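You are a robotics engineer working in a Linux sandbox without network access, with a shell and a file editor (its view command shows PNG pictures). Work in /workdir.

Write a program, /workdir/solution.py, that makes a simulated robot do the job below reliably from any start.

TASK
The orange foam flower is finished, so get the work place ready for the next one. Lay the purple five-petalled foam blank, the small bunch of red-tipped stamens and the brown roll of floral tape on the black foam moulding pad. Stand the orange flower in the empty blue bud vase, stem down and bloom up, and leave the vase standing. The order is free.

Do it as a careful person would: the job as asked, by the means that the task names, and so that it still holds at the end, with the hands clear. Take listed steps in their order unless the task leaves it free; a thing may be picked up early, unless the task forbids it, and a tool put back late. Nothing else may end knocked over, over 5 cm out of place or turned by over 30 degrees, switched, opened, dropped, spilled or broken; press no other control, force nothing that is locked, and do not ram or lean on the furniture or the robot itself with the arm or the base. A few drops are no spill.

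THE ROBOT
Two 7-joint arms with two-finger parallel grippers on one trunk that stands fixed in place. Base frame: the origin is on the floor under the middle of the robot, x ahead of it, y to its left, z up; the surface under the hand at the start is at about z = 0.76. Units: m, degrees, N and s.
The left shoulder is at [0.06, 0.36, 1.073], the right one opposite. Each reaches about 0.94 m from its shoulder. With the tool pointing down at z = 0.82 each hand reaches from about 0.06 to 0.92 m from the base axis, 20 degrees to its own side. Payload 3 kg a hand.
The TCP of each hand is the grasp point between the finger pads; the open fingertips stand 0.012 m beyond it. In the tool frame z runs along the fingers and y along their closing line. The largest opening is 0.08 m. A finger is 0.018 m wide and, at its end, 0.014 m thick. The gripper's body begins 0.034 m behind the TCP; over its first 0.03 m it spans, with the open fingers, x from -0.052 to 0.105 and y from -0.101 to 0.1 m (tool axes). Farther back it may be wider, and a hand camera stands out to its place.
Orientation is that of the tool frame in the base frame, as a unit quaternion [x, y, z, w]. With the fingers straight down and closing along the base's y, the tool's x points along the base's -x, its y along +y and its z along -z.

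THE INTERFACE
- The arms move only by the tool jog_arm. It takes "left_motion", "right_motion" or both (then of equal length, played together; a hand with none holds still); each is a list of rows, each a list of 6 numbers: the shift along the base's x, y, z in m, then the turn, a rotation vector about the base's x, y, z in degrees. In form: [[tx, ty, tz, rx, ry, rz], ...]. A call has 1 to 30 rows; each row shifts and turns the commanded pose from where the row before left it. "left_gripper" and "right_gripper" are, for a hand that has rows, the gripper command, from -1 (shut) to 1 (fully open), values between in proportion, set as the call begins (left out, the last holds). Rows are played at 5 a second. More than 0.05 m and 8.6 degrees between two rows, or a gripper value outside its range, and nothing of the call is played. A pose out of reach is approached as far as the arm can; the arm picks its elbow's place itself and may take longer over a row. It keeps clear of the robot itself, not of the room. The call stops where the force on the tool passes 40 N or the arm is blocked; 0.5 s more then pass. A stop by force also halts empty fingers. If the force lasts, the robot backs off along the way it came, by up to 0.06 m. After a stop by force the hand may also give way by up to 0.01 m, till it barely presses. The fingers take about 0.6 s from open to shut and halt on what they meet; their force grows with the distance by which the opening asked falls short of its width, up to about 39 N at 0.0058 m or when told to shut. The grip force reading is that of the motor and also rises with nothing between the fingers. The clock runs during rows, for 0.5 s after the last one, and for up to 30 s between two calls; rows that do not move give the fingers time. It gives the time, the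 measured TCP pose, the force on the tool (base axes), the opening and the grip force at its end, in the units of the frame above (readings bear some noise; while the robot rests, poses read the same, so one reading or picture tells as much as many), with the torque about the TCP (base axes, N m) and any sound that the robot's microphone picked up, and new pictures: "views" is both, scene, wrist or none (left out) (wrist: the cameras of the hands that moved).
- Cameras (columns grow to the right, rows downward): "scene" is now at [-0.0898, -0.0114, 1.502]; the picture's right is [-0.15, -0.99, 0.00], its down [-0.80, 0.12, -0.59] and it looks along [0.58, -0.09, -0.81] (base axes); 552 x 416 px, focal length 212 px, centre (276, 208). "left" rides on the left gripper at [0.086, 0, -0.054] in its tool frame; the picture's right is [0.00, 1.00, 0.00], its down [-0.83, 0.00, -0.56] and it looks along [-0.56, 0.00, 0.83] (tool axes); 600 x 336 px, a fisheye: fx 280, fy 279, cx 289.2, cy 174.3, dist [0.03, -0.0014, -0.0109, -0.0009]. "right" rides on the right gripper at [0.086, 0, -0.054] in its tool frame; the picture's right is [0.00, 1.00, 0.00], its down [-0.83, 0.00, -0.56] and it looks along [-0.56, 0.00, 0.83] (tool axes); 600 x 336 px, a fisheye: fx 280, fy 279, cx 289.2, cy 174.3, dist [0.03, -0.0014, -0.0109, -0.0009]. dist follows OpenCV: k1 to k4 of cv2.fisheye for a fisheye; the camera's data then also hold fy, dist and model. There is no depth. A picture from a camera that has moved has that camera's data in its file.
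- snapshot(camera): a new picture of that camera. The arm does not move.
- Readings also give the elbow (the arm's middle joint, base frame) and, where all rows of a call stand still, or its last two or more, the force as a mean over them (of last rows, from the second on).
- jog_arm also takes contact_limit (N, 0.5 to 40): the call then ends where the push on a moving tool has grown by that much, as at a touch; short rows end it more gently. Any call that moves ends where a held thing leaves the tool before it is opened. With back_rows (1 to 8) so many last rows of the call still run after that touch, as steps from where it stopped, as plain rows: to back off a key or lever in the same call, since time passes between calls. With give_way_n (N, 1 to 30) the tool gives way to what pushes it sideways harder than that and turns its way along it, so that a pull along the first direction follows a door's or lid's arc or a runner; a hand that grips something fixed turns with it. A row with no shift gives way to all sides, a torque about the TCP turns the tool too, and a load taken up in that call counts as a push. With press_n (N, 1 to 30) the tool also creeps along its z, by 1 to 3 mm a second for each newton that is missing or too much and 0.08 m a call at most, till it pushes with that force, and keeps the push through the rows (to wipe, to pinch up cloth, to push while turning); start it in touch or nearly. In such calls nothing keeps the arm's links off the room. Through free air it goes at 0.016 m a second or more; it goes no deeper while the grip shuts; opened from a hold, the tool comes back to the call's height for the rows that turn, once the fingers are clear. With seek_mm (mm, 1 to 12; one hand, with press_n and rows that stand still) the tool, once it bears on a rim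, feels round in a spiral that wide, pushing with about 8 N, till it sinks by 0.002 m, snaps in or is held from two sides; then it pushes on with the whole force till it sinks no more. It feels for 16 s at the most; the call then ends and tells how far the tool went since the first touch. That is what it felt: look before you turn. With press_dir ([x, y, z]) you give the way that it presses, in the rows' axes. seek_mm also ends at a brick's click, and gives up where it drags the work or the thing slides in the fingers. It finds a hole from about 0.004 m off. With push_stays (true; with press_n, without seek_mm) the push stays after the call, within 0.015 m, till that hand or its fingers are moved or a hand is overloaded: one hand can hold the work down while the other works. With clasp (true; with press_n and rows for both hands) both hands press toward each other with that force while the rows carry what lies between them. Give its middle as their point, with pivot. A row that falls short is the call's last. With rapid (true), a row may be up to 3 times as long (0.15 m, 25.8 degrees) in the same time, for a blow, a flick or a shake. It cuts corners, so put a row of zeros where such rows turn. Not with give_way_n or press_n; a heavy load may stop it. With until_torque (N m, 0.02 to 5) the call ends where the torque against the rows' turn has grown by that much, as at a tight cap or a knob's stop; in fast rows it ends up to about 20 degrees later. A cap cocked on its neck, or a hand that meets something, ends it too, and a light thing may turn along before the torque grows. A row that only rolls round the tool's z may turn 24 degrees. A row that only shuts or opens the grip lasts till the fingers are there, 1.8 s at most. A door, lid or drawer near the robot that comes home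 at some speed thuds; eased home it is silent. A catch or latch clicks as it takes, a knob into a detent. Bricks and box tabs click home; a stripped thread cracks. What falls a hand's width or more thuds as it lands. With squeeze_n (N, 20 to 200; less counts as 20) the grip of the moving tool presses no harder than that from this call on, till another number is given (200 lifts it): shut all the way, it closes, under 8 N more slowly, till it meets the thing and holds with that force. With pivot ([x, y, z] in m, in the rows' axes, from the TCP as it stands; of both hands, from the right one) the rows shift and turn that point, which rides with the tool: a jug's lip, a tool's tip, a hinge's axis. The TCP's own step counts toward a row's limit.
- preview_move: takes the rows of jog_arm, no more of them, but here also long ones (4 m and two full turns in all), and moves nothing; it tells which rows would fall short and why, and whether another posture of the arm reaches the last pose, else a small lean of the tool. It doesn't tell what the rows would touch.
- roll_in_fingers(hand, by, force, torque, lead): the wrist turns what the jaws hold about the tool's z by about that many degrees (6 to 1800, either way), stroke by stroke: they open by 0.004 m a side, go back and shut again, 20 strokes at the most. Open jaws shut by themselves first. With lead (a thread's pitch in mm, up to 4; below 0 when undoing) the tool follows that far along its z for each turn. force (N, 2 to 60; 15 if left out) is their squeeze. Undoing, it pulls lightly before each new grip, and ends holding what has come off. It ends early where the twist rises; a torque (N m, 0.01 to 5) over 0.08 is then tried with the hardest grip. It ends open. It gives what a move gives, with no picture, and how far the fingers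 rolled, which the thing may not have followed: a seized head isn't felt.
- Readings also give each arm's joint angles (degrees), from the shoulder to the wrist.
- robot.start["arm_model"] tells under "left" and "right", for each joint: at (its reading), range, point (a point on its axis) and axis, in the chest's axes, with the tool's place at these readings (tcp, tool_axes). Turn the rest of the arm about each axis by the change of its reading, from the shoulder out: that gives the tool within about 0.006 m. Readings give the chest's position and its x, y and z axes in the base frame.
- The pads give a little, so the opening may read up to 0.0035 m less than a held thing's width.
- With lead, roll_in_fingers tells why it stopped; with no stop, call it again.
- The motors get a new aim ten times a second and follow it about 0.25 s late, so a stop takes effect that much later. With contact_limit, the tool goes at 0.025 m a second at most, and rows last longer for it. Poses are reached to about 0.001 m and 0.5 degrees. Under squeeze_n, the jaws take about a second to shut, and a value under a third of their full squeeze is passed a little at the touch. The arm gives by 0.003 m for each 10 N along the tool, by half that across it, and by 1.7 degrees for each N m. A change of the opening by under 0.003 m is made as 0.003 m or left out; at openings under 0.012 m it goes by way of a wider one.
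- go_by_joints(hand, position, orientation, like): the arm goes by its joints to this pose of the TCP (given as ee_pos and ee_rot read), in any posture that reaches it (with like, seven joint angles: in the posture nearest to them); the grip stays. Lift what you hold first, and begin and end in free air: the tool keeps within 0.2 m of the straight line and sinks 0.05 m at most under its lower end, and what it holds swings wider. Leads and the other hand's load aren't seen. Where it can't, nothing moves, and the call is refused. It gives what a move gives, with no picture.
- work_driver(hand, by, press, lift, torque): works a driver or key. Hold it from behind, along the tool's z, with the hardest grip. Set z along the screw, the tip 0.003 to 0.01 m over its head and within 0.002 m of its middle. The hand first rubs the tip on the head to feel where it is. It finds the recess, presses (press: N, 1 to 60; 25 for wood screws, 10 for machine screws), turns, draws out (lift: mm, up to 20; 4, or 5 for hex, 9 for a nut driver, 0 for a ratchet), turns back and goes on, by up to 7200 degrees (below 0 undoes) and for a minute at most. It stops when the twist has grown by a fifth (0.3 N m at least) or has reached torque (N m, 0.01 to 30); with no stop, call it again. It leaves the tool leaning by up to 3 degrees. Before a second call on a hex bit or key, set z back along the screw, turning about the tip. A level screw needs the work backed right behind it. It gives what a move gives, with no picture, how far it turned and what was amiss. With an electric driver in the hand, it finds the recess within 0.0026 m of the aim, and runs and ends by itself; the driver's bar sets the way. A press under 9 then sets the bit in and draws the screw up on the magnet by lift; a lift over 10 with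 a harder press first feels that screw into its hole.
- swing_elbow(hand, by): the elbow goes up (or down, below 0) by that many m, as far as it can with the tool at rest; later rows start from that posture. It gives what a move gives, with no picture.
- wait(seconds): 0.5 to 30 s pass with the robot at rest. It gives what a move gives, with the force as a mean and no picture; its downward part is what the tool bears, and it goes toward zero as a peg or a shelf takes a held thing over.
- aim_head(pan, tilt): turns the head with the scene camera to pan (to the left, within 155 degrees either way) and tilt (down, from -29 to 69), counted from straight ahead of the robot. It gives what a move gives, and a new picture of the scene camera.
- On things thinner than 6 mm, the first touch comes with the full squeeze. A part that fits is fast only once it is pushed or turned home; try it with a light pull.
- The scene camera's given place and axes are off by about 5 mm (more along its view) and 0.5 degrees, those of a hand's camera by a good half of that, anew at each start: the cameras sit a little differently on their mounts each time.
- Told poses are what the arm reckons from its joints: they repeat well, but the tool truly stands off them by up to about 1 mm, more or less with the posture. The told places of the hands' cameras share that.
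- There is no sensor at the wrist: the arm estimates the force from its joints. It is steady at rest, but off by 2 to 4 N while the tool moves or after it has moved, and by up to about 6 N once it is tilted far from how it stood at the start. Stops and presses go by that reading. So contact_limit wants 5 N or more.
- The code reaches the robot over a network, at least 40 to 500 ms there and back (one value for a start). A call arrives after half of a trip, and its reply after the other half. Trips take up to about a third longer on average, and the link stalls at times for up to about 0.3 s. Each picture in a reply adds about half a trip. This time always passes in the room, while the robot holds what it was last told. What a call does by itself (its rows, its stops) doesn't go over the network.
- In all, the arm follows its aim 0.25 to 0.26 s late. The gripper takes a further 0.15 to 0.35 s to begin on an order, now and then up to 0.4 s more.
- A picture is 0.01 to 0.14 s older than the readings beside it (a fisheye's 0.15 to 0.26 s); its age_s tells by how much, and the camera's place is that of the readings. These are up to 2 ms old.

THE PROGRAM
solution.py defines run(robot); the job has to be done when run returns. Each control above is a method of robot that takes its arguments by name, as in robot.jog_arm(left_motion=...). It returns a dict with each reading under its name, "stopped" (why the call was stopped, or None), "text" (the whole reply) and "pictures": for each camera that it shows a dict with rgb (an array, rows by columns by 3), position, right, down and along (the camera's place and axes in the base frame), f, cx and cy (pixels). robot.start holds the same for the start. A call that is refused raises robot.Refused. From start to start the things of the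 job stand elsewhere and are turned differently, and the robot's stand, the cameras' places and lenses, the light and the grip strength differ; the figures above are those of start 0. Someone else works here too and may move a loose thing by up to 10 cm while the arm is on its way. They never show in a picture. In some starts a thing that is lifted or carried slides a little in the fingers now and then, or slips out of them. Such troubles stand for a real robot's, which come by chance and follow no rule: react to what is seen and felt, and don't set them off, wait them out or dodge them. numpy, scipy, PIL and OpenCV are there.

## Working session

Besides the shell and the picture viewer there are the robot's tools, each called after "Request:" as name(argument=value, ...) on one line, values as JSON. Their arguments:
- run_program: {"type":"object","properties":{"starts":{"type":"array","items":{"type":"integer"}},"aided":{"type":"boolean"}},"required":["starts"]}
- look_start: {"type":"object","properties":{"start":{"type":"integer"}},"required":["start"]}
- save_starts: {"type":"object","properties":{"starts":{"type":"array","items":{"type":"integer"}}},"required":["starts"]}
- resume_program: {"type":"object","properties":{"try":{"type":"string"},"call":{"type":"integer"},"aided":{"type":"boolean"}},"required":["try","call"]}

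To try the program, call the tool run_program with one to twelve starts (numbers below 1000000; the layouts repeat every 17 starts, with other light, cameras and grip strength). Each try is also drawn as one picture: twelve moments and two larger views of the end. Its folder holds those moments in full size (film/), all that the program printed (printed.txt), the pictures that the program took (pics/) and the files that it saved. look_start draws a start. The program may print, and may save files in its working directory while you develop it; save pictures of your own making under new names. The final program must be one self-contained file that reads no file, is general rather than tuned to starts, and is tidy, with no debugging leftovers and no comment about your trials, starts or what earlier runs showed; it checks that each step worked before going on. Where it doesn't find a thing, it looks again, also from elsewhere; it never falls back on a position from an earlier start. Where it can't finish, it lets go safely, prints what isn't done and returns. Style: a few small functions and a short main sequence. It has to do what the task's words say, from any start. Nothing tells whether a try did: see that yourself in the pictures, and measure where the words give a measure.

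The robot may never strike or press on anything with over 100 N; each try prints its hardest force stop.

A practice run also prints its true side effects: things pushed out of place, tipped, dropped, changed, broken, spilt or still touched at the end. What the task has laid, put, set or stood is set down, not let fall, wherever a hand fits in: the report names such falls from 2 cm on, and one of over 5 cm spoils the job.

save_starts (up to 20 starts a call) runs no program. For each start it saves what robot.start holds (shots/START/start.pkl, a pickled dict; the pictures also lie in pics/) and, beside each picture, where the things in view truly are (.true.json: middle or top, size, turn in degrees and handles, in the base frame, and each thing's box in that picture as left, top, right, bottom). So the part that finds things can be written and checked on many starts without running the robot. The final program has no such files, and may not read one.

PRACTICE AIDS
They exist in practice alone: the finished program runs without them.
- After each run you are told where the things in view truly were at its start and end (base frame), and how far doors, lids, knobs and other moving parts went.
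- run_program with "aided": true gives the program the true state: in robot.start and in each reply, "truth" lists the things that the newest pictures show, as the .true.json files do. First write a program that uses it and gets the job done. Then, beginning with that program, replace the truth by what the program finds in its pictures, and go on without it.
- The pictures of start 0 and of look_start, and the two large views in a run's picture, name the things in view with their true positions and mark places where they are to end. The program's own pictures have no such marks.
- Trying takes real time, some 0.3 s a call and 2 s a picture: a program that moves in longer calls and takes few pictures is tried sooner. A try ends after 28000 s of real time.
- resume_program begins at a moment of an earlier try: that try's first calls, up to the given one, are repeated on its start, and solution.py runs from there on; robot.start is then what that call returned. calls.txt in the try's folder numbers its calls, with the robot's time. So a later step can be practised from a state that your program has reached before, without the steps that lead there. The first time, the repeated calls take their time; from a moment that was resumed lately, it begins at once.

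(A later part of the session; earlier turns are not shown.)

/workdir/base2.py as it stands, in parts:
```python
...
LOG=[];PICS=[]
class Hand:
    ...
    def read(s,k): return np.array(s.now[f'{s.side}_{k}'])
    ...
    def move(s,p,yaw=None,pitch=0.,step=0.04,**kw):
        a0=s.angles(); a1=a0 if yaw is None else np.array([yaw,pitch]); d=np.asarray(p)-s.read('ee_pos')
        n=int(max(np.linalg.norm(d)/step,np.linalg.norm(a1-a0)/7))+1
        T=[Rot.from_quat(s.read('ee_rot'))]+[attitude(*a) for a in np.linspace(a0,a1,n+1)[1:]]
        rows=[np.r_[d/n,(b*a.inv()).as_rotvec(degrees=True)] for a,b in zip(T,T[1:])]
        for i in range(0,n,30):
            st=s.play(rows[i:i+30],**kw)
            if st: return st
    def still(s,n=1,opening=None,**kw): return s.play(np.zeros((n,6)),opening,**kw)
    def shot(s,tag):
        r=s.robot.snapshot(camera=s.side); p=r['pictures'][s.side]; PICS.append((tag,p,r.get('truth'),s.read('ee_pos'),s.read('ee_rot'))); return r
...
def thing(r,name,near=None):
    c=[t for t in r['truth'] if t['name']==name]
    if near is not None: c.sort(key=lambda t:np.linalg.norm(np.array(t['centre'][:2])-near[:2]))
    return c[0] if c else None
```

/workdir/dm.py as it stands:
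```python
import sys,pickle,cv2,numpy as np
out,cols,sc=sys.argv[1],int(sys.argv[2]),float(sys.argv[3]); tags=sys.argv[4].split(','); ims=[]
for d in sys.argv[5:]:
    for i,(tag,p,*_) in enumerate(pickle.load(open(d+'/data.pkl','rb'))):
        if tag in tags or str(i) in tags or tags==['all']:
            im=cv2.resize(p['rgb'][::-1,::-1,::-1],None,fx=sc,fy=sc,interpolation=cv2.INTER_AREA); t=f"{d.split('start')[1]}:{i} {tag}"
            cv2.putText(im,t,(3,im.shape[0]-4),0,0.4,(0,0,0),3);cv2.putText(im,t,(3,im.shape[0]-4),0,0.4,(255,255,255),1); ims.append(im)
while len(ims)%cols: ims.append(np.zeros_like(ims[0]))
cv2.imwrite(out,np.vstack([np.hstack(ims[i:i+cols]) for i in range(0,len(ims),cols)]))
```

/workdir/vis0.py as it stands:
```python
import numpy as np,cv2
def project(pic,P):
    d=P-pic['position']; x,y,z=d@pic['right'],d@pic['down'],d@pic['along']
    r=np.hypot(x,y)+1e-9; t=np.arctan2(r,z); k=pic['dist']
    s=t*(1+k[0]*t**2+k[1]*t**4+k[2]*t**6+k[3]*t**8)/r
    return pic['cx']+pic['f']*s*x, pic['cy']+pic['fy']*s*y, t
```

Request:
run_program(starts=[19,24,32], aided=true)

```text
start 19: the program ran to its end; ended at 310 s after 200 calls; force stops 0; side effects: none; picture: runs/012_start19/film.png
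truly, at the start (base frame, m): floral tape roll middle [0.418, -0.013, 0.766], turned -34.0 degrees; moulding pad middle [0.707, 0.047, 0.766]; foam flower blank middle [0.5, -0.05, 0.76], its own corners [[0.476, -0.069, 0.76], [0.51, -0.078, 0.76], [0.53, -0.045, 0.76], [0.501, -0.021, 0.76]], 100% lying open; stamen bunch middle [0.463, -0.349, 0.763], turned 119.0 degrees; foam flower middle [0.528, 0.223, 0.775], turned -90.0 degrees; blue bud vase top [0.709, 0.28, 0.768], turned -75.0 degrees; iron middle [0.836, -0.186, 0.858], turned -63.0 degrees; bud vase middle [0.709, 0.28, 0.812], turned -75.0 degrees; foam flower blank middle [0.633, -0.105, 0.763], its own corners [[0.602, -0.106, 0.763], [0.624, -0.133, 0.763], [0.66, -0.119, 0.763], [0.652, -0.083, 0.763]], 100% lying open; foam leaf middle [0.636, 0.41, 0.764], its own corners [[0.625, 0.434, 0.764], [0.621, 0.392, 0.764], [0.642, 0.388, 0.764], [0.655, 0.427, 0.764]], 100% lying open; blank tray middle [0.675, 0.46, 0.767], turned -90.0 degrees; foam flower blank middle [0.711, 0.46, 0.764], its own corners [[0.681, 0.456, 0.764], [0.705, 0.431, 0.764], [0.739, 0.449, 0.764], [0.727, 0.484, 0.764]], 100% lying open; foam leaf middle [0.635, 0.512, 0.764], its own corners [[0.617, 0.53, 0.764], [0.627, 0.49, 0.764], [0.648, 0.493, 0.764], [0.647, 0.535, 0.764]], 100% lying open; cutting mat middle [0.775, 0.0, 0.761], turned -90.0 degrees; sponge middle [0.655, -0.385, 0.776]; foam flower blank middle [0.691, 0.09, 0.769], its own corners [[0.664, 0.102, 0.769], [0.672, 0.068, 0.769], [0.71, 0.066, 0.769], [0.718, 0.103, 0.769]], 100% lying open
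truly, at the end (base frame, m): floral tape roll middle [0.73, 0.05, 0.775], turned -16.0 degrees; moulding pad middle [0.703, 0.05, 0.768]; foam flower blank middle [0.673, 0.025, 0.773], its own corners [[0.654, 0.003, 0.773], [0.689, 0.003, 0.774], [0.702, 0.034, 0.774], [0.669, 0.051, 0.776]], 100% lying open; stamen bunch middle [0.726, -0.006, 0.767], turned 144.0 degrees; foam flower middle [0.7, 0.279, 0.855], turned -150.0 degrees; blue bud vase top [0.709, 0.28, 0.768], turned -75.0 degrees; art brush middle [0.595, -0.47, 0.765], turned -88.0 degrees; foam leaf middle [0.636, 0.41, 0.764], its own corners [[0.625, 0.434, 0.764], [0.621, 0.392, 0.764], [0.642, 0.388, 0.764], [0.655, 0.427, 0.764]], 100% lying open; sponge middle [0.655, -0.385, 0.776]; foam leaf middle [0.635, 0.512, 0.764], its own corners [[0.617, 0.53, 0.764], [0.627, 0.49, 0.764], [0.648, 0.493, 0.764], [0.647, 0.535, 0.764]], 100% lying open; blank tray middle [0.675, 0.46, 0.767], turned -90.0 degrees; index card middle [0.655, -0.525, 0.761], turned -93.0 degrees; foam flower blank middle [0.711, 0.46, 0.764], its own corners [[0.681, 0.456, 0.764], [0.705, 0.431, 0.764], [0.739, 0.449, 0.764], [0.727, 0.484, 0.764]], 100% lying open; foam flower blank middle [0.711, 0.534, 0.764], its own corners [[0.683, 0.546, 0.764], [0.691, 0.512, 0.764], [0.73, 0.51, 0.764], [0.737, 0.547, 0.764]], 100% lying open; bud vase middle [0.709, 0.28, 0.812], turned -75.0 degrees
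truly, parts that move: iron heat dial turns from 0 (shut) to 270 (open) degrees: 0 at the start, 0 to 0 on the way, 0 at the end
purple blank: it is nowhere to be seen
purple blank: it is nowhere to be seen
All done.

start 24: the program ran to its end; ended at 251 s after 159 calls; force stops 2, the hardest at 40 N; side effects: none; picture: runs/012_start24/film.png
truly, at the start (base frame, m): floral tape roll middle [0.587, -0.28, 0.766], turned 35.0 degrees; moulding pad middle [0.807, -0.103, 0.766]; foam flower blank middle [0.6, -0.2, 0.76], its own corners [[0.576, -0.219, 0.76], [0.61, -0.228, 0.76], [0.63, -0.195, 0.76], [0.601, -0.171, 0.76]], 100% lying open; stamen bunch middle [0.529, -0.15, 0.763], turned 76.0 degrees; foam flower middle [0.628, 0.073, 0.775], turned -90.0 degrees; blue bud vase top [0.827, 0.078, 0.768], turned -180.0 degrees; foam leaf middle [0.736, 0.26, 0.764], its own corners [[0.725, 0.284, 0.764], [0.721, 0.242, 0.764], [0.742, 0.238, 0.764], [0.755, 0.277, 0.764]], 100% lying open; foam flower blank middle [0.733, -0.255, 0.763], its own corners [[0.702, -0.256, 0.763], [0.724, -0.283, 0.763], [0.76, -0.269, 0.763], [0.752, -0.233, 0.763]], 100% lying open; bud vase middle [0.827, 0.078, 0.812], turned -180.0 degrees; blank tray middle [0.775, 0.31, 0.767], turned -90.0 degrees; foam leaf middle [0.735, 0.362, 0.764], its own corners [[0.717, 0.38, 0.764], [0.727, 0.34, 0.764], [0.748, 0.343, 0.764], [0.747, 0.385, 0.764]], 100% lying open; foam flower blank middle [0.791, -0.06, 0.769], its own corners [[0.764, -0.048, 0.769], [0.772, -0.082, 0.769], [0.81, -0.084, 0.769], [0.818, -0.047, 0.769]], 100% lying open; foam flower blank middle [0.811, 0.31, 0.764], its own corners [[0.781, 0.306, 0.764], [0.805, 0.281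, 0.764], [0.839, 0.299, 0.764], [0.827, 0.334, 0.764]], 100% lying open; sponge middle [0.755, -0.535, 0.776]; iron middle [0.936, -0.336, 0.858], turned -63.0 degrees; foam flower blank middle [0.811, 0.384, 0.764], its own corners [[0.783, 0.396, 0.764], [0.791, 0.362, 0.764], [0.83, 0.36, 0.764], [0.837, 0.397, 0.764]], 100% lying open
truly, at the end (base frame, m): floral tape roll middle [0.836, -0.107, 0.775], turned 42.0 degrees; moulding pad middle [0.807, -0.103, 0.766]; foam flower blank middle [0.776, -0.123, 0.772], its own corners [[0.756, -0.141, 0.777], [0.786, -0.146, 0.774], [0.806, -0.116, 0.769], [0.772, -0.097, 0.773]], 100% lying open; stamen bunch middle [0.841, -0.173, 0.771], turned 95.0 degrees; foam flower middle [0.819, 0.079, 0.855], turned -155.0 degrees; blue bud vase top [0.827, 0.078, 0.768], turned -180.0 degrees; foam leaf middle [0.735, 0.362, 0.764], its own corners [[0.717, 0.38, 0.764], [0.727, 0.34, 0.764], [0.748, 0.343, 0.764], [0.747, 0.385, 0.764]], 100% lying open; foam flower blank middle [0.733, -0.255, 0.763], its own corners [[0.702, -0.256, 0.763], [0.724, -0.283, 0.763], [0.76, -0.269, 0.763], [0.752, -0.233, 0.763]], 100% lying open
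stamens: stopped in row 3 (right hand): the held thing left the tool; the commanded pose is now the measured one
All done.

start 32: the program ran to its end; ended at 212 s after 135 calls; force stops 0; side effects: none; picture: runs/012_start32/film.png
truly, at the start (base frame, m): floral tape roll middle [0.348, -0.216, 0.766], turned -30.0 degrees; moulding pad middle [0.657, -0.103, 0.766]; foam flower blank middle [0.45, -0.2, 0.76], its own corners [[0.426, -0.219, 0.76], [0.46, -0.228, 0.76], [0.48, -0.195, 0.76], [0.451, -0.171, 0.76]], 100% lying open; stamen bunch middle [0.419, -0.108, 0.763], turned -158.0 degrees; foam flower middle [0.478, 0.073, 0.775], turned -90.0 degrees; blue bud vase top [0.613, 0.055, 0.768], turned -154.0 degrees; foam flower blank middle [0.583, -0.255, 0.763], its own corners [[0.552, -0.256, 0.763], [0.574, -0.283, 0.763], [0.61, -0.269, 0.763], [0.602, -0.233, 0.763]], 100% lying open; bud vase middle [0.613, 0.055, 0.812], turned -154.0 degrees; foam leaf middle [0.586, 0.26, 0.764], its own corners [[0.575, 0.284, 0.764], [0.571, 0.242, 0.764], [0.592, 0.238, 0.764], [0.605, 0.277, 0.764]], 100% lying open; iron middle [0.786, -0.336, 0.858], turned -63.0 degrees; blank tray middle [0.625, 0.31, 0.767], turned -90.0 degrees; foam flower blank middle [0.661, 0.31, 0.764], its own corners [[0.631, 0.306, 0.764], [0.655, 0.281, 0.764], [0.689, 0.299, 0.764], [0.677, 0.334, 0.764]], 100% lying open; foam flower blank middle [0.641, -0.06, 0.769], its own corners [[0.614, -0.048, 0.769], [0.622, -0.082, 0.769], [0.66, -0.084, 0.769], [0.668, -0.047, 0.769]], 100% lying open; foam leaf middle [0.585, 0.362, 0.764], its own corners [[0.567, 0.38, 0.764], [0.577, 0.34, 0.764], [0.598, 0.343, 0.764], [0.597, 0.385, 0.764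]], 100% lying open; cutting mat middle [0.725, -0.15, 0.761], turned -90.0 degrees; ball tool middle [0.773, 0.29, 0.77], turned 90.0 degrees
truly, at the end (base frame, m): floral tape roll middle [0.683, -0.107, 0.775], turned -18.0 degrees; moulding pad middle [0.657, -0.103, 0.766]; foam flower blank middle [0.627, -0.125, 0.773], its own corners [[0.607, -0.143, 0.775], [0.641, -0.144, 0.769], [0.656, -0.118, 0.769], [0.622, -0.101, 0.777]], 93% lying open; stamen bunch middle [0.691, -0.174, 0.771], turned 94.0 degrees; foam flower middle [0.608, 0.059, 0.853], turned -159.0 degrees; blue bud vase top [0.613, 0.055, 0.768], turned -154.0 degrees; foam leaf middle [0.585, 0.362, 0.764], its own corners [[0.567, 0.38, 0.764], [0.577, 0.34, 0.764], [0.598, 0.343, 0.764], [0.597, 0.385, 0.764]], 100% lying open; sponge middle [0.605, -0.535, 0.776]; foam flower blank middle [0.583, -0.255, 0.763], its own corners [[0.552, -0.256, 0.763], [0.574, -0.283, 0.763], [0.61, -0.269, 0.763], [0.602, -0.233, 0.763]], 100% lying open; foam flower blank middle [0.661, 0.384, 0.764], its own corners [[0.633, 0.396, 0.764], [0.641, 0.362, 0.764], [0.68, 0.36, 0.764], [0.687, 0.397, 0.764]], 100% lying open; blank tray middle [0.625, 0.31, 0.767], turned -90.0 degrees; foam leaf middle [0.586, 0.26, 0.764], its own corners [[0.575, 0.284, 0.764], [0.571, 0.242, 0.764], [0.592, 0.238, 0.764], [0.605, 0.277, 0.764]], 100% lying open; art brush middle [0.545, -0.62, 0.765], turned -88.0 degrees; foam flower blank middle [0.661, 0.31, 0.764], its own corners [[0.631, 0.306, 0.764], [0.655, 0.281, 0.764], [0.689, 0.299, 0.764], [0.677, 0.334, 0.764]], 100% lying open; drying tray middle [0.7, 0.53, 0.771], turned -90.0 degrees; iron middle [0.786, -0.336, 0.858], turned -63.0 degrees
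All done.
```

```bash
cd /workdir; grep -E "^PIC|^   " runs/012_start19/log.txt | head -32 | tr '\n' ';' | cut -c1-1500; echo; grep -B6 -A3 STOP runs/012_start24/log.txt | grep -v "touch/head_for.*STOP.*contact" | cut -c1-230 | head -70; python3 - <<'EOF'
import pickle
for s in (19,24,32): print([ (i,t[0]) for i,t in enumerate(pickle.load(open(f'/workdir/runs/012_start{s}/data.pkl','rb'))) if t[0]=='view_pad'][1::2])
EOF
```

```text
PIC 0 view_pad;   pad [0.7057, 0.0419, 5.35] 0.96;PIC 1 view_pad;   pad [0.7057, 0.0433, 5.225] 0.97;   purple blank [0.5957, -0.0667, -36.0] 0.00;   stamens [0.8257, 0.1571, -163.4375] 0.40;   tape roll [0.8085, 0.0652, 0.0] 0.57;   standing flower [0.7085, 0.2657, -71.3633] 0.53;PIC 2 find;   purple blank [0.4961, -0.0532, 10.02] 0.38;PIC 3 find;   purple blank [0.5905, -0.4724, 1.9792] 0.46;PIC 4 find;   purple blank [0.5028, -0.038, -26.0985] 0.68;PIC 5 find;   purple blank [0.5005, -0.0537, 7.9125] 0.95;PIC 6 hover_over;   purple blank [0.4839, -0.0435, -26.375] 0.27;PIC 7 find;   purple blank [0.51, -0.0799, 9.6] 0.50;PIC 8 find;   purple blank [0.5029, -0.0377, -25.9377] 0.31;PIC 9 view_pad;   pad [0.7055, 0.0405, 5.3625] 0.95;PIC 10 view_pad;   pad [0.7072, 0.0424, 5.3] 0.98;   purple blank [0.5972, -0.0676, -36.0] 0.00;   stamens [0.6172, 0.0825, 169.294] 0.38;   tape roll [0.8108, 0.0655, 0.0] 0.47;   standing flower [0.7096, 0.2652, -70.5887] 0.56;PIC 11 find;   purple blank [0.5006, -0.0551, 7.3292] 0.81;

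21 r find/move/head_for [0.5993, -0.2008, 1.0208] a[ 0. -1.] F[-1.3, -0.1, -1.3] o0.0799 0.0 q[2, 6, 15, 119, -2, 56, 18]  
23 r hover_over/move/head_for [0.5972, -0.2005, 0.8696] a[0. 0.] F[1.5, -0.1, -0.4] o0.0175 0.1 q[3, 20, 13, 125, -8, 35, 22]  
PIC 3 hover_over
   purple blank [0.599, -0.2002, 7.6207] 1.00
24 r lay_on_pad/move/head_for [0.5994, -0.2005, 0.8099] a[0. 0.] F[2.2, -0.5, -0.1] o0.0175 0.1 q[5, 28, 11, 124, -10, 29, 24]  
26 r lay_on_pad/touch/head_for [0.5995, -0.2007, 0.779] a[0. 0.] F[0.3, 0.3, -0.7] o0.0175 0.1 q[5, 32, 11, 123, -13, 26, 26]  
28 r lay_on_pad/touch/head_for [0.5998, -0.2005, 0.7742] a[-0.  0.] F[0.6, -0.7, 1.6] o0.0175 0.1 q[5, 33, 10, 122, -14, 25, 26] STOP stopped in row 4 (right hand): the force on the tool changed by as much as was asked; the comman
29 r lay_on_pad/touch/head_for [0.6004, -0.2, 0.7738] a[-0.  0.] F[1.2, -1.0, 0.9] o0.0175 0.0 q[5, 33, 10, 123, -13, 25, 26] STOP stopped in row 3 (right hand): the force on the tool changed by as much as was asked; the commanded
30 r run/lay_on_pad/stay [0.6, -0.2, 0.7737] a[-0.  0.] F[-0.2, -0.8, 5.0] o0.0175 0.1 q[5, 33, 10, 123, -13, 25, 26]  
32 r lay_on_pad/grip/stay [0.6004, -0.1998, 0.7738] a[-0.  0.] F[1.8, 1.9, 5.9] o0.0019 41.0 q[5, 33, 10, 122, -13, 25, 26]  
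34 r lay_on_pad/move/head_for [0.5976, -0.2007, 0.8072] a[-0. -0.] F[0.6, 1.0, 0.4] o0.0019 41.1 q[4, 28, 12, 124, -12, 28, 25]  
--
64 r find/move/head_for [0.5024, -0.1427, 1.0195] a[-13.  -0.] F[1.6, -0.6, 0.0] o0.0799 0.1 q[5, -6, 21, 133, 3, 53, 37]  
66 r hover_over/move/head_for [0.5018, -0.1449, 0.8701] a[-12.  -0.] F[0.7, -1.2, -0.2] o0.043 0.1 q[6, 11, 19, 139, -7, 30, 43]  
PIC 7 hover_over
   stamens [0.5203, -0.1475, 167.1643] 0.95
68 r lay_on_pad/move/head_for [0.5018, -0.1437, 0.8102] a[-13.  -0.] F[-0.2, 0.2, 0.8] o0.043 0.2 q[9, 21, 15, 138, -14, 23, 49]  
70 r lay_on_pad/touch/head_for [0.5023, -0.143, 0.7783] a[-13.  -0.] F[0.5, -1.1, -1.1] o0.043 0.1 q[10, 26, 14, 137, -18, 19, 52]  
71 r lay_on_pad/touch/head_for [0.5022, -0.1435, 0.7723] a[-13.  -0.] F[1.0, -0.2, 1.5] o0.043 0.1 q[10, 27, 13, 136, -18, 18, 52] STOP stopped in row 4 (right hand): the force on the tool changed by as much as was asked; the comm
73 r lay_on_pad/grip/stay [0.5023, -0.1435, 0.7722] a[-13.  -0.] F[0.9, -0.3, 1.3] o0.0264 30.6 q[10, 27, 13, 136, -18, 18, 52]  
74 r lay_on_pad/move/head_for [0.5017, -0.1428, 0.8103] a[-13.  -0.] F[0.9, -1.0, -1.9] o0.0264 30.6 q[8, 21, 16, 138, -15, 23, 50]  
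76 r lay_on_pad/move/head_for [0.5887, -0.1611, 0.8094] a[-3. -0.] F[0.9, -0.9, -0.8] o0.0221 0.1 q[3, 29, 16, 123, -16, 30, 35] STOP stopped in row 3 (right hand): the held thing left the tool; the commanded pose is now the measu
78 r put_back/let_go/stay [0.5885, -0.161, 0.8095] a[-3.  0.] F[0.6, 1.3, -0.6] o0.036 0.1 q[4, 29, 16, 123, -16, 30, 35]  
80 r run/park/head_for [0.5878, -0.1616, 1.0501] a[-3.  0.] F[-1.2, 0.5, -0.5] o0.036 0.1 q[-1, 4, 22, 117, -2, 59, 25]  
83 r run/park/head_for [0.4209, -0.3992, 1.0503] a[ 0. -0.] F[1.6, 0.4, 0.9] o0.0799 0.1 q[-11, -32, 5, 153, 3, 59, -9]  
--
99 r find/move/head_for [0.552, -0.1615, 1.0198] a[51. -0.] F[1.8, -2.3, -0.8] o0.0799 0.1 q[2, 0, 20, 126, 0, 54, -29]  
101 r hover_over/move/head_for [0.5511, -0.1608, 0.8702] a[51. -0.] F[0.1, 0.4, -1.5] o0.043 0.1 q[4, 16, 17, 131, -9, 34, -23]  
PIC 11 hover_over
   stamens [0.5633, -0.1468, -130.25] 0.90
102 r lay_on_pad/move/head_for [0.5509, -0.1621, 0.8096] a[50.  0.] F[0.7, -1.0, -1.3] o0.043 0.0 q[7, 25, 14, 131, -14, 26, -18]  
104 r lay_on_pad/touch/head_for [0.5511, -0.1613, 0.7777] a[50.  0.] F[1.6, 0.8, -0.8] o0.043 0.1 q[8, 29, 12, 130, -15, 22, -17]  
106 r lay_on_pad/touch/head_for [0.5512, -0.162, 0.7723] a[50. -0.] F[1.7, -0.4, -0.2] o0.043 0.2 q[8, 30, 12, 129, -16, 22, -16] STOP stopped in row 4 (right hand): the force on the tool passed its limit at 40 N (the readings are
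108 r lay_on_pad/grip/stay [0.5512, -0.162, 0.7724] a[50.  0.] F[2.2, 0.0, -1.1] o0.0264 30.8 q[8, 30, 12, 129, -16, 22, -16]  
109 r lay_on_pad/move/head_for [0.5506, -0.1612, 0.81] a[50. -0.] F[0.7, -0.7, -0.5] o0.0264 31.2 q[7, 25, 14, 131, -14, 26, -18]  
111 r lay_on_pad/move/head_for [0.6633, -0.1747, 0.8103] a[5. 0.] F[-0.6, -1.0, -0.9] o0.0264 30.7 q[13, 36, 4, 109, -4, 35, 15]  
--
137 r find/move/head_for [0.5866, -0.3095, 1.0202] a[-0. -0.] F[-1.3, 1.4, -1.0] o0.0799 0.1 q[-3, 0, 8, 126, 0, 54, 6]  
138 r hover_over/move/head_for [0.5845, -0.3091, 0.8708] a[0. 0.] F[1.4, 0.7, 1.5] o0.0302 0.1 q[-5, 15, 10, 132, -6, 33, 10]  
PIC 15 hover_over
   tape roll [0.5847, -0.2811, 0.0] 0.93
140 r lay_on_pad/move/head_for [0.5845, -0.3102, 0.8098] a[0. 8.] F[0.9, 1.2, 1.1] o0.0302 0.1 q[-2, 23, 6, 136, -11, 13, 14]  
142 r lay_on_pad/touch/head_for [0.585, -0.3108, 0.7786] a[0. 8.] F[0.2, -0.5, 1.2] o0.0302 0.1 q[0, 28, 4, 135, -13, 10, 15]  
143 r lay_on_pad/touch/head_for [0.5843, -0.3104, 0.7736] a[-0.  8.] F[0.8, 0.1, 0.1] o0.0302 0.1 q[1, 29, 3, 135, -13, 9, 16] STOP stopped in row 4 (right hand): the force on the tool passed its limit at 40 N (the readings are fr
146 r lay_on_pad/grip/stay [0.5845, -0.3103, 0.7738] a[-0.  8.] F[1.6, -1.4, -0.6] o0.0082 40.9 q[1, 29, 3, 135, -13, 9, 16]  
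147 r lay_on_pad/move/head_for [0.585, -0.3104, 0.8097] a[0. 8.] F[0.3, -1.5, -2.4] o0.0082 40.5 q[-2, 23, 6, 136, -11, 13, 14]  
148 r lay_on_pad/move/head_for [0.6873, -0.1344, 0.8102] a[5. 8.] F[1.9, -1.0, -1.6] o0.0082 41.3 q[14, 39, 6, 106, -12, 28, 24]  
--
PIC 22 side_views
210 r side_views/move/head_for [0.6734, -0.0116, 1.0635] a[30. 25.] F[2.4, -0.1, -1.0] o0.0797 0.1 q[49, 18, -21, 106, 11, 32, -7]  
PIC 23 side_views
   vase [0.8291, 0.0775, 0.0] 0.93
   stem_end [ 0.0013  0.0014 -0.125 ] grip [0.8276 0.0754 1.0225]
211 l aim_stem/move/head_for [0.8275, 0.0753, 1.0225] a[-80.  82.] F[-3.3, -0.7, 0.6] o0.0012 41.4 q[-33, 86, 82, 77, 1, 37, -90]  
217 l run/stand_flower/head_for [0.8279, 0.0758, 0.8995] a[-80.  82.] F[-3.4, 0.2, 1.8] o0.0012 41.4 q[-28, 88, 71, 70, 18, 39, -108] STOP stopped in row 4 (left hand): the force on the tool changed by as much as was asked; the co
220 l stand_flower/let_go/stay [0.8278, 0.0759, 0.8994] a[-80.  82.] F[-3.0, 0.4, 0.4] o0.0698 0.0 q[-28, 88, 71, 70, 18, 39, -108]  
222 l stand_flower/move/head_for [0.8136, 0.1532, 0.9108] a[-80.  82.] F[-1.8, -1.1, 2.7] o0.0698 0.1 q[-39, 85, 70, 79, 18, 42, -108]  
222 r run/park/head_for [0.6737, -0.0122, 1.0503] a[30. 25.] F[0.3, 0.0, 0.7] o0.0797 0.1 q[48, 19, -20, 107, 12, 31, -8]  
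[(1, 'view_pad'), (10, 'view_pad'), (19, 'view_pad'), (24, 'view_pad'), (28, 'view_pad'), (36, 'view_pad'), (40, 'view_pad')]
[(1, 'view_pad'), (5, 'view_pad'), (9, 'view_pad'), (13, 'view_pad'), (17, 'view_pad'), (25, 'view_pad')]
[(1, 'view_pad'), (5, 'view_pad'), (9, 'view_pad'), (13, 'view_pad'), (21, 'view_pad')]
```

View /workdir/runs/012_start19/film.png

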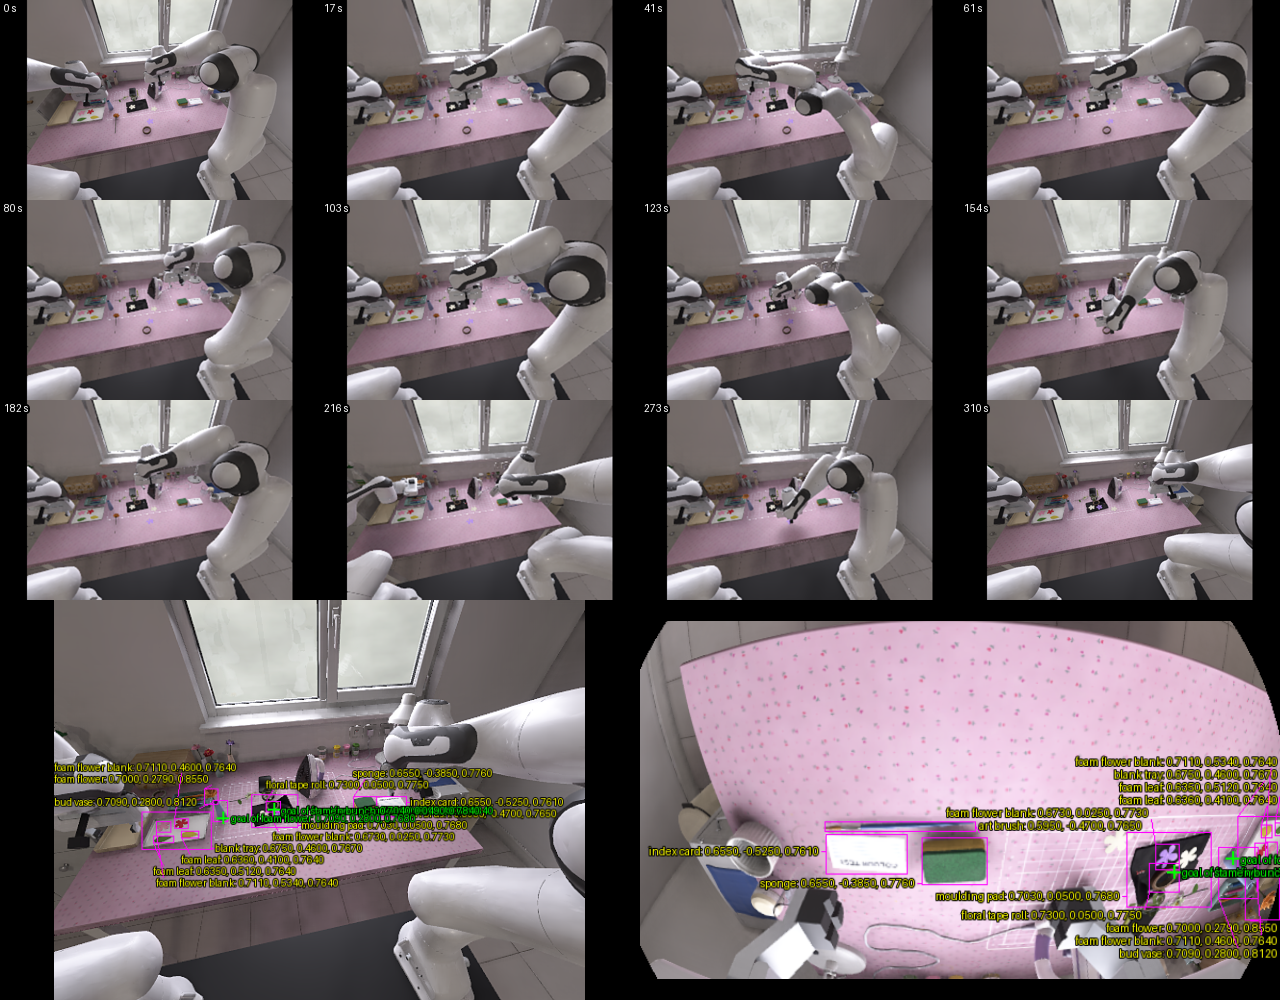

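```bash
cd /workdir; python3 dm.py v/a1.png 3 0.7 2,6,28,36,38,40 runs/012_start19; python3 dm.py v/a2.png 3 0.7 9,17,25 runs/012_start24;  python3 dm.py v/a3.png 3 0.7 5,13,21 runs/012_start32; python3 - <<'EOF'
import cv2,numpy as np,pickle
from vis0 import project
cv2.imwrite('v/a.png',np.vstack([cv2.imread(f'v/a{i}.png') for i in (1,2,3)]))
D=pickle.load(open('runs/012_start19/data.pkl','rb'))
for i in (2,5,6):
    p=D[i][1]
    for P in ([0.5,-0.05,.76],[0.5,-0.1,.76],[0.55,-0.05,.76]):
        u,v,_=project(p,np.array(P)); print(i,np.median(p['rgb'][int(v)-3:int(v)+4,int(u)-3:int(u)+4].reshape(-1,3),0),end=' ')
    print()
for i in (24,28,36,40):
    print(i,[(x['name'],x['centre'],x.get('tilt')) for x in D[i][2] if x['name'] in('stamen bunch','floral tape roll','moulding pad') and x['centre'][0]<0.8])
EOF
tail -32 runs/012_start19/log.txt | cut -c1-200 | head -18
```

```text
2 [250. 198. 255.] 2 [255. 227. 242.] 2 [255. 230. 245.] 
5 [228. 180. 244.] 5 [249. 204. 220.] 5 [249. 203. 220.] 
6 [252. 201. 255.] 6 [255. 231. 246.] 6 [255. 240. 252.] 
24 [('floral tape roll', [0.418, -0.013, 0.766], 0), ('moulding pad', [0.707, 0.047, 0.766], None), ('stamen bunch', [0.739, -0.025, 0.771], 2)]
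28 [('floral tape roll', [0.737, 0.04, 0.775], 0), ('moulding pad', [0.707, 0.047, 0.766], None), ('stamen bunch', [0.739, -0.025, 0.771], 2)]
36 [('floral tape roll', [0.737, 0.04, 0.775], 0), ('moulding pad', [0.707, 0.047, 0.766], None), ('stamen bunch', [0.739, -0.025, 0.771], 2)]
40 [('floral tape roll', [0.73, 0.05, 0.775], 1), ('moulding pad', [0.703, 0.05, 0.768], None), ('stamen bunch', [0.726, -0.006, 0.767], 18)]
270 r find/move/head_for [0.5003, -0.0543, 1.0196] a[ 0. -0.] F[0.7, 0.1, 0.6] o0.0792 0.0 q[12, 1, 22, 125, -1, 54, 35]  
272 r hover_over/move/head_for [0.4998, -0.0542, 0.8702] a[-0. -0.] F[-0.1, 0.0, 1.1] o0.0176 0.1 q[15, 17, 20, 130, -10, 34, 42]  
PIC 38 hover_over
   purple blank [0.5004, -0.0526, 7.9633] 0.92
274 r lay_on_pad/move/head_for [0.5002, -0.0527, 0.8093] a[0. 0.] F[1.3, 1.9, 0.9] o0.0176 0.0 q[18, 26, 16, 129, -16, 27, 46]  
275 r lay_on_pad/touch/head_for [0.5004, -0.0523, 0.7795] a[0. 0.] F[1.1, -0.2, 0.0] o0.0176 0.2 q[18, 30, 15, 128, -19, 23, 49]  
277 r lay_on_pad/touch/head_for [0.5005, -0.0519, 0.7737] a[0. 0.] F[1.4, 0.0, 0.4] o0.0176 0.0 q[18, 31, 15, 127, -20, 24, 49] STOP stopped in row 5 (right hand): the force on the tool changed by as 
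278 r run/lay_on_pad/stay [0.501, -0.0518, 0.7735] a[0. 0.] F[1.0, -0.2, 6.2] o0.0176 0.0 q[18, 31, 14, 127, -20, 23, 49]  
281 r lay_on_pad/grip/stay [0.5009, -0.0523, 0.7736] a[0. 0.] F[1.9, 0.9, 6.0] o0.0022 20.6 q[18, 31, 15, 128, -20, 23, 49]  
282 r lay_on_pad/move/head_for [0.4992, -0.0529, 0.8064] a[0. 0.] F[0.8, 0.7, -0.5] o0.0022 20.8 q[17, 26, 17, 129, -17, 27, 47]  
283 r lay_on_pad/move/head_for [0.5273, 0.0219, 0.8106] a[ 5. -0.] F[1.2, 0.2, 0.1] o0.0022 20.2 q[21, 34, 18, 114, -18, 34, 46]  
285 r lay_on_pad/move/head_for [0.678, 0.0228, 0.81] a[ 5. -0.] F[-0.5, 0.8, -0.1] o0.0022 20.3 q[20, 52, 16, 80, -16, 50, 35]  
286 r lay_on_pad/move/head_for [0.6776, 0.021, 0.7901] a[ 5. -0.] F[0.2, 0.4, 0.2] o0.0022 20.2 q[20, 54, 15, 80, -16, 48, 35]  
287 r run/lay_on_pad/head_for [0.6772, 0.0218, 0.7828] a[ 5. -0.] F[0.6, 0.3, 0.9] o0.0022 20.0 q[20, 55, 15, 80, -16, 48, 35]  
289 r lay_on_pad/let_go/stay [0.6769, 0.022, 0.7828] a[ 5. -0.] F[1.4, 0.1, 2.3] o0.028 0.1 q[20, 55, 15, 80, -16, 48, 35]  
290 r lay_on_pad/move/head_for [0.6776, 0.0217, 0.8289] a[ 5. -0.] F[1.0, 0.8, -0.6] o0.0283 0.0 q[20, 50, 16, 81, -15, 51, 34]  
292 r run/park/head_for [0.6769, 0.0211, 1.0504] a[ 5. -0.] F[1.1, 0.3, -0.2] o0.0283 0.0 q[18, 36, 20, 72, -12, 75, 32]  
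296 r run/park/head_for [0.4199, -0.3996, 1.0501] a[0. 0.] F[0.4, -0.1, 0.7] o0.0801 0.1 q[-8, -32, 1, 153, 1, 59, -7]  
```

View /workdir/v/a.png

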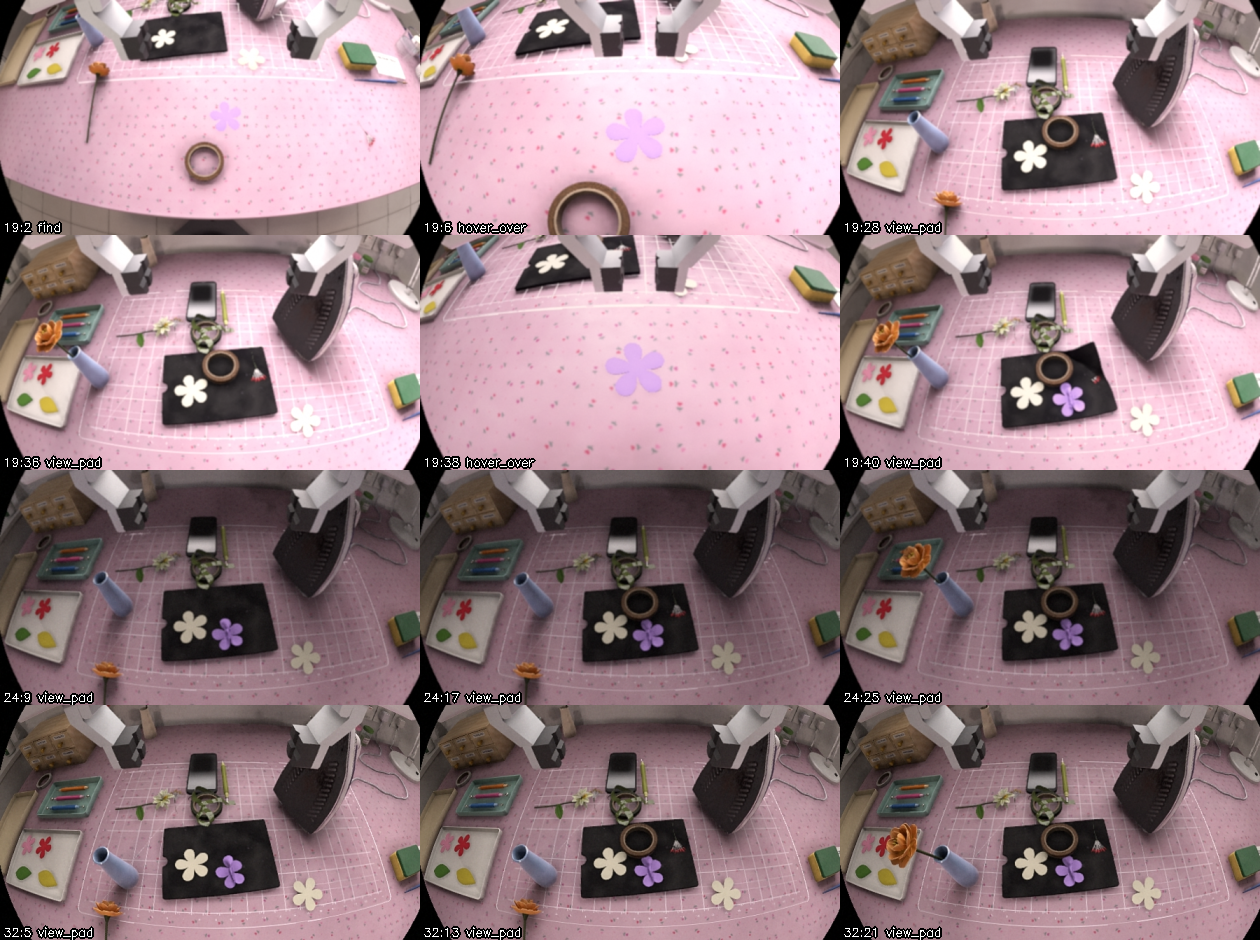

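```bash
cd /workdir; python3 - <<'EOF'
import pickle,numpy as np,cv2,main as M
from vis0 import project
ims=[]
for s,idx in ((19,(36,39,40)),(24,(1,5,9,25)),(32,(1,5,9,21))):
    D=pickle.load(open(f'runs/012_start{s}/data.pkl','rb'))
    for i in idx:
        T=D[i][2]; pad=[x for x in T if x['name']=='moulding pad'][0]; c=np.array(pad['centre'])
        print(s,i,'pad',pad['corners'],pad['top_z'],[(x['centre'],x['top_z'],x.get('lies_open')) for x in T if x['name']=='foam flower blank' and np.linalg.norm(np.array(x['centre'])-c)<0.08])
    p=D[idx[-1]][1]; i,j=np.meshgrid(np.arange(440)-220,np.arange(340)-170)
    u,v,_=project(p,c*[1,1,0]+[0,0,.77]+i[...,None]*0.0005*np.array([0,-1,0])-j[...,None]*0.0005*np.array([1,0,0]))
    ims.append(cv2.remap(p['rgb'],u.astype('f4'),v.astype('f4'),cv2.INTER_CUBIC)[...,::-1])
cv2.imwrite('v/a.png',np.hstack(ims))
EOF
for s in 24 32; do grep -m1 -B3 -A1 "let_go" runs/012_start$s/log.txt | cut -c1-130; done; tail -16 runs/012_start19/calls.txt | cut -c1-110
```

```text
19 36 pad [[0.783, -0.044, 0.766], [0.763, 0.149, 0.766], [0.631, 0.136, 0.765], [0.651, -0.056, 0.763]] 0.768 [([0.691, 0.09, 0.769], 0.769, 1.0)]
19 39 pad [[0.767, -0.02, 0.807], [0.757, 0.153, 0.766], [0.625, 0.135, 0.765], [0.655, -0.057, 0.763]] 0.81 [([0.673, 0.025, 0.773], 0.777, 1.0), ([0.686, 0.096, 0.769], 0.769, 1.0)]
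19 40 pad [[0.767, -0.02, 0.807], [0.757, 0.153, 0.766], [0.625, 0.135, 0.765], [0.655, -0.057, 0.763]] 0.81 [([0.673, 0.025, 0.773], 0.777, 1.0), ([0.686, 0.096, 0.769], 0.769, 1.0)]
24 1 pad [[0.883, -0.194, 0.766], [0.863, -0.001, 0.766], [0.731, -0.014, 0.765], [0.751, -0.206, 0.763]] 0.768 [([0.791, -0.06, 0.769], 0.769, 1.0)]
24 5 pad [[0.883, -0.194, 0.766], [0.863, -0.001, 0.766], [0.731, -0.014, 0.765], [0.751, -0.206, 0.763]] 0.768 [([0.777, -0.123, 0.772], 0.778, 1.0), ([0.791, -0.059, 0.769], 0.769, 1.0)]
24 9 pad [[0.883, -0.194, 0.766], [0.863, -0.001, 0.766], [0.731, -0.014, 0.765], [0.751, -0.206, 0.763]] 0.768 [([0.777, -0.123, 0.772], 0.778, 1.0), ([0.791, -0.059, 0.769], 0.769, 1.0)]
24 25 pad [[0.883, -0.194, 0.766], [0.863, -0.001, 0.766], [0.731, -0.014, 0.765], [0.751, -0.206, 0.763]] 0.768 [([0.776, -0.123, 0.772], 0.779, 1.0), ([0.792, -0.059, 0.769], 0.769, 1.0)]
32 1 pad [[0.733, -0.194, 0.766], [0.713, -0.001, 0.766], [0.581, -0.014, 0.765], [0.601, -0.206, 0.763]] 0.768 [([0.641, -0.06, 0.769], 0.769, 1.0)]
32 5 pad [[0.733, -0.194, 0.766], [0.713, -0.001, 0.766], [0.581, -0.014, 0.765], [0.601, -0.206, 0.763]] 0.768 [([0.627, -0.125, 0.772], 0.779, 0.93), ([0.641, -0.06, 0.769], 0.769, 1.0)]
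32 9 pad [[0.733, -0.194, 0.766], [0.713, -0.001, 0.766], [0.581, -0.014, 0.765], [0.601, -0.206, 0.763]] 0.768 [([0.627, -0.125, 0.772], 0.779, 0.93), ([0.641, -0.06, 0.769], 0.769, 1.0)]
32 21 pad [[0.733, -0.194, 0.766], [0.713, -0.001, 0.766], [0.581, -0.014, 0.765], [0.601, -0.206, 0.763]] 0.768 [([0.627, -0.125, 0.773], 0.779, 0.93), ([0.641, -0.06, 0.769], 0.769, 1.0)]
36 r lay_on_pad/move/head_for [0.7754, -0.1236, 0.8099] a[5. 0.] F[1.6, -0.5, 2.0] o0.0019 40.5 q[10, 57, 11, 71, -11, 54, 19]  
38 r lay_on_pad/move/head_for [0.775, -0.1243, 0.7903] a[5. 0.] F[1.3, -0.5, 0.4] o0.0019 41.1 q[11, 59, 11, 70, -12, 52, 19]  
39 r run/lay_on_pad/head_for [0.7752, -0.1251, 0.7822] a[5. 0.] F[-0.2, 0.1, 3.5] o0.0019 41.2 q[11, 60, 11, 70, -12, 52, 19]  
41 r lay_on_pad/let_go/stay [0.7752, -0.1251, 0.7819] a[5. 0.] F[1.1, 0.8, 1.6] o0.0278 0.1 q[11, 60, 11, 69, -12, 52, 18]  
42 r lay_on_pad/move/head_for [0.7745, -0.1253, 0.8297] a[5. 0.] F[0.0, -0.1, -1.2] o0.0278 0.1 q[10, 54, 11, 72, -11, 55, 18]  
30 r lay_on_pad/move/head_for [0.6244, -0.1273, 0.8095] a[6. 0.] F[-1.3, -1.8, 0.5] o0.0023 21.7 q[10, 34, 12, 113, -12, 34, 25]  
31 r lay_on_pad/move/head_for [0.6247, -0.1263, 0.7895] a[6. 0.] F[0.0, 0.0, 0.8] o0.0023 21.8 q[11, 37, 12, 112, -13, 32, 25]  
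32 r run/lay_on_pad/head_for [0.6251, -0.1262, 0.7828] a[6. 0.] F[-0.7, -0.5, 2.8] o0.0023 21.5 q[11, 38, 11, 112, -13, 32, 26]  
34 r lay_on_pad/let_go/stay [0.6251, -0.1262, 0.7829] a[6. 0.] F[-0.5, -0.8, 1.5] o0.0281 0.0 q[11, 38, 11, 112, -13, 32, 26]  
35 r lay_on_pad/move/head_for [0.6247, -0.1264, 0.8292] a[6. 0.] F[-0.2, -1.6, -1.8] o0.0281 0.1 q[10, 32, 13, 114, -11, 36, 24]  
185 287.1 s jog_arm
186 289.0 s jog_arm
187 290.4 s jog_arm
188 292.3 s jog_arm
189 295.7 s jog_arm
190 296.6 s go_by_joints
191 297.6 s jog_arm
192 298.5 s jog_arm
193 299.4 s go_by_joints
194 302.0 s jog_arm
195 302.2 s snapshot
196 304.1 s jog_arm
197 304.3 s snapshot
198 306.1 s jog_arm
199 309.4 s jog_arm
200 310.4 s go_by_joints
```

View /workdir/v/a.png

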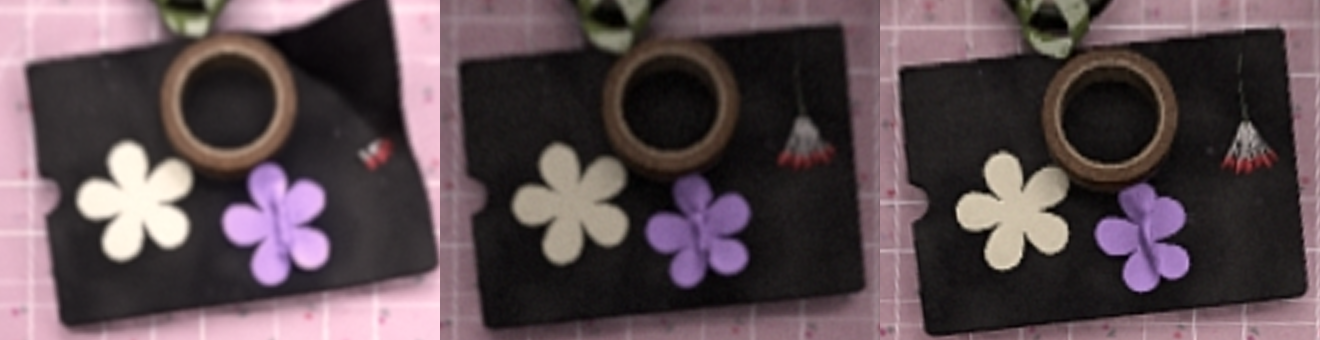

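```bash
cd /workdir; cat > exp.py <<'EOF'
def run(robot):
    try: go(robot)
    finally:
        open('log.txt','w').write('\n'.join(LOG)+'\n'); pickle.dump(PICS,open('data.pkl','wb'))
def go(robot):
    R=Hand(robot,'right'); s0=robot.start
    pad=np.array(thing(s0,'moulding pad')['centre']); b=thing(s0,'foam flower blank',pad+[-0.207,-0.097,0]); c=np.array(b['centre'])
    R.move(R.read('ee_pos')*[1,1,0]+[0,0,1.06]); R.move([c[0],c[1],0.9],0)
    weak=abs(pad[0]-0.657)<.01
    V=[(0.018,0,0.018,0),(0.018,0,0.010,0),(0.014,0,0.018,0),(0.018,0.005,0.018,0),(0.018,0,0.018,36),(0.018,0,-1,0),(0.018,0,0.018,0)]
    if not weak: V=[(0.013,0,0.018,0),(0.020,0.006,0.018,0),(0.016,0,0.018,90),(0.016,0,0.018,18),(0.016,0,0.012,0),(0.016,0,-1,0),(0.018,0,0.018,0)]
    for o,sh,h,yaw in V:
        c=np.array(b['centre'])
        R.move([c[0],c[1],0.80],yaw,opening=o); R.move([c[0],c[1],0.785]); R.move([c[0],c[1],0.765],contact_limit=5,step=0.003)
        R.still(2,press_n=6); R.still(5,sh,press_n=6); R.move([c[0],c[1],0.81],step=0.02)
        b=thing(R.shot('held'),'foam flower blank',c)
        LOG.append(f"{(o,sh,h,yaw)} o{R.read('opening')} {R.read('finger_force')} held z{b['centre'][2]} top{b['top_z']} low{min(x[2] for x in b['corners']+b['own_corners'])} open{b['lies_open']}")
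        if b['centre'][2]>0.775:
            if h>0: R.move([c[0],c[1],0.7722+h],step=0.01); F=R.read('force'); R.still(4,0.04)
            else: R.move([c[0],c[1],0.78]); R.move([c[0],c[1],0.765],contact_limit=5,step=0.003); F=R.read('force'); R.still(2,press_n=3); R.still(4,0.04,press_n=3)
            R.move([c[0],c[1],0.84],step=0.02); R.still(10); b=thing(R.shot('after'),'foam flower blank',c)
            LOG[-1]+=f" -> Fz{F[2]} d{np.array(b['centre'])-c} top{b['top_z']} open{b['lies_open']}"
EOF
cat base2.py exp.py > solution.py
```

```text
(no output)
```

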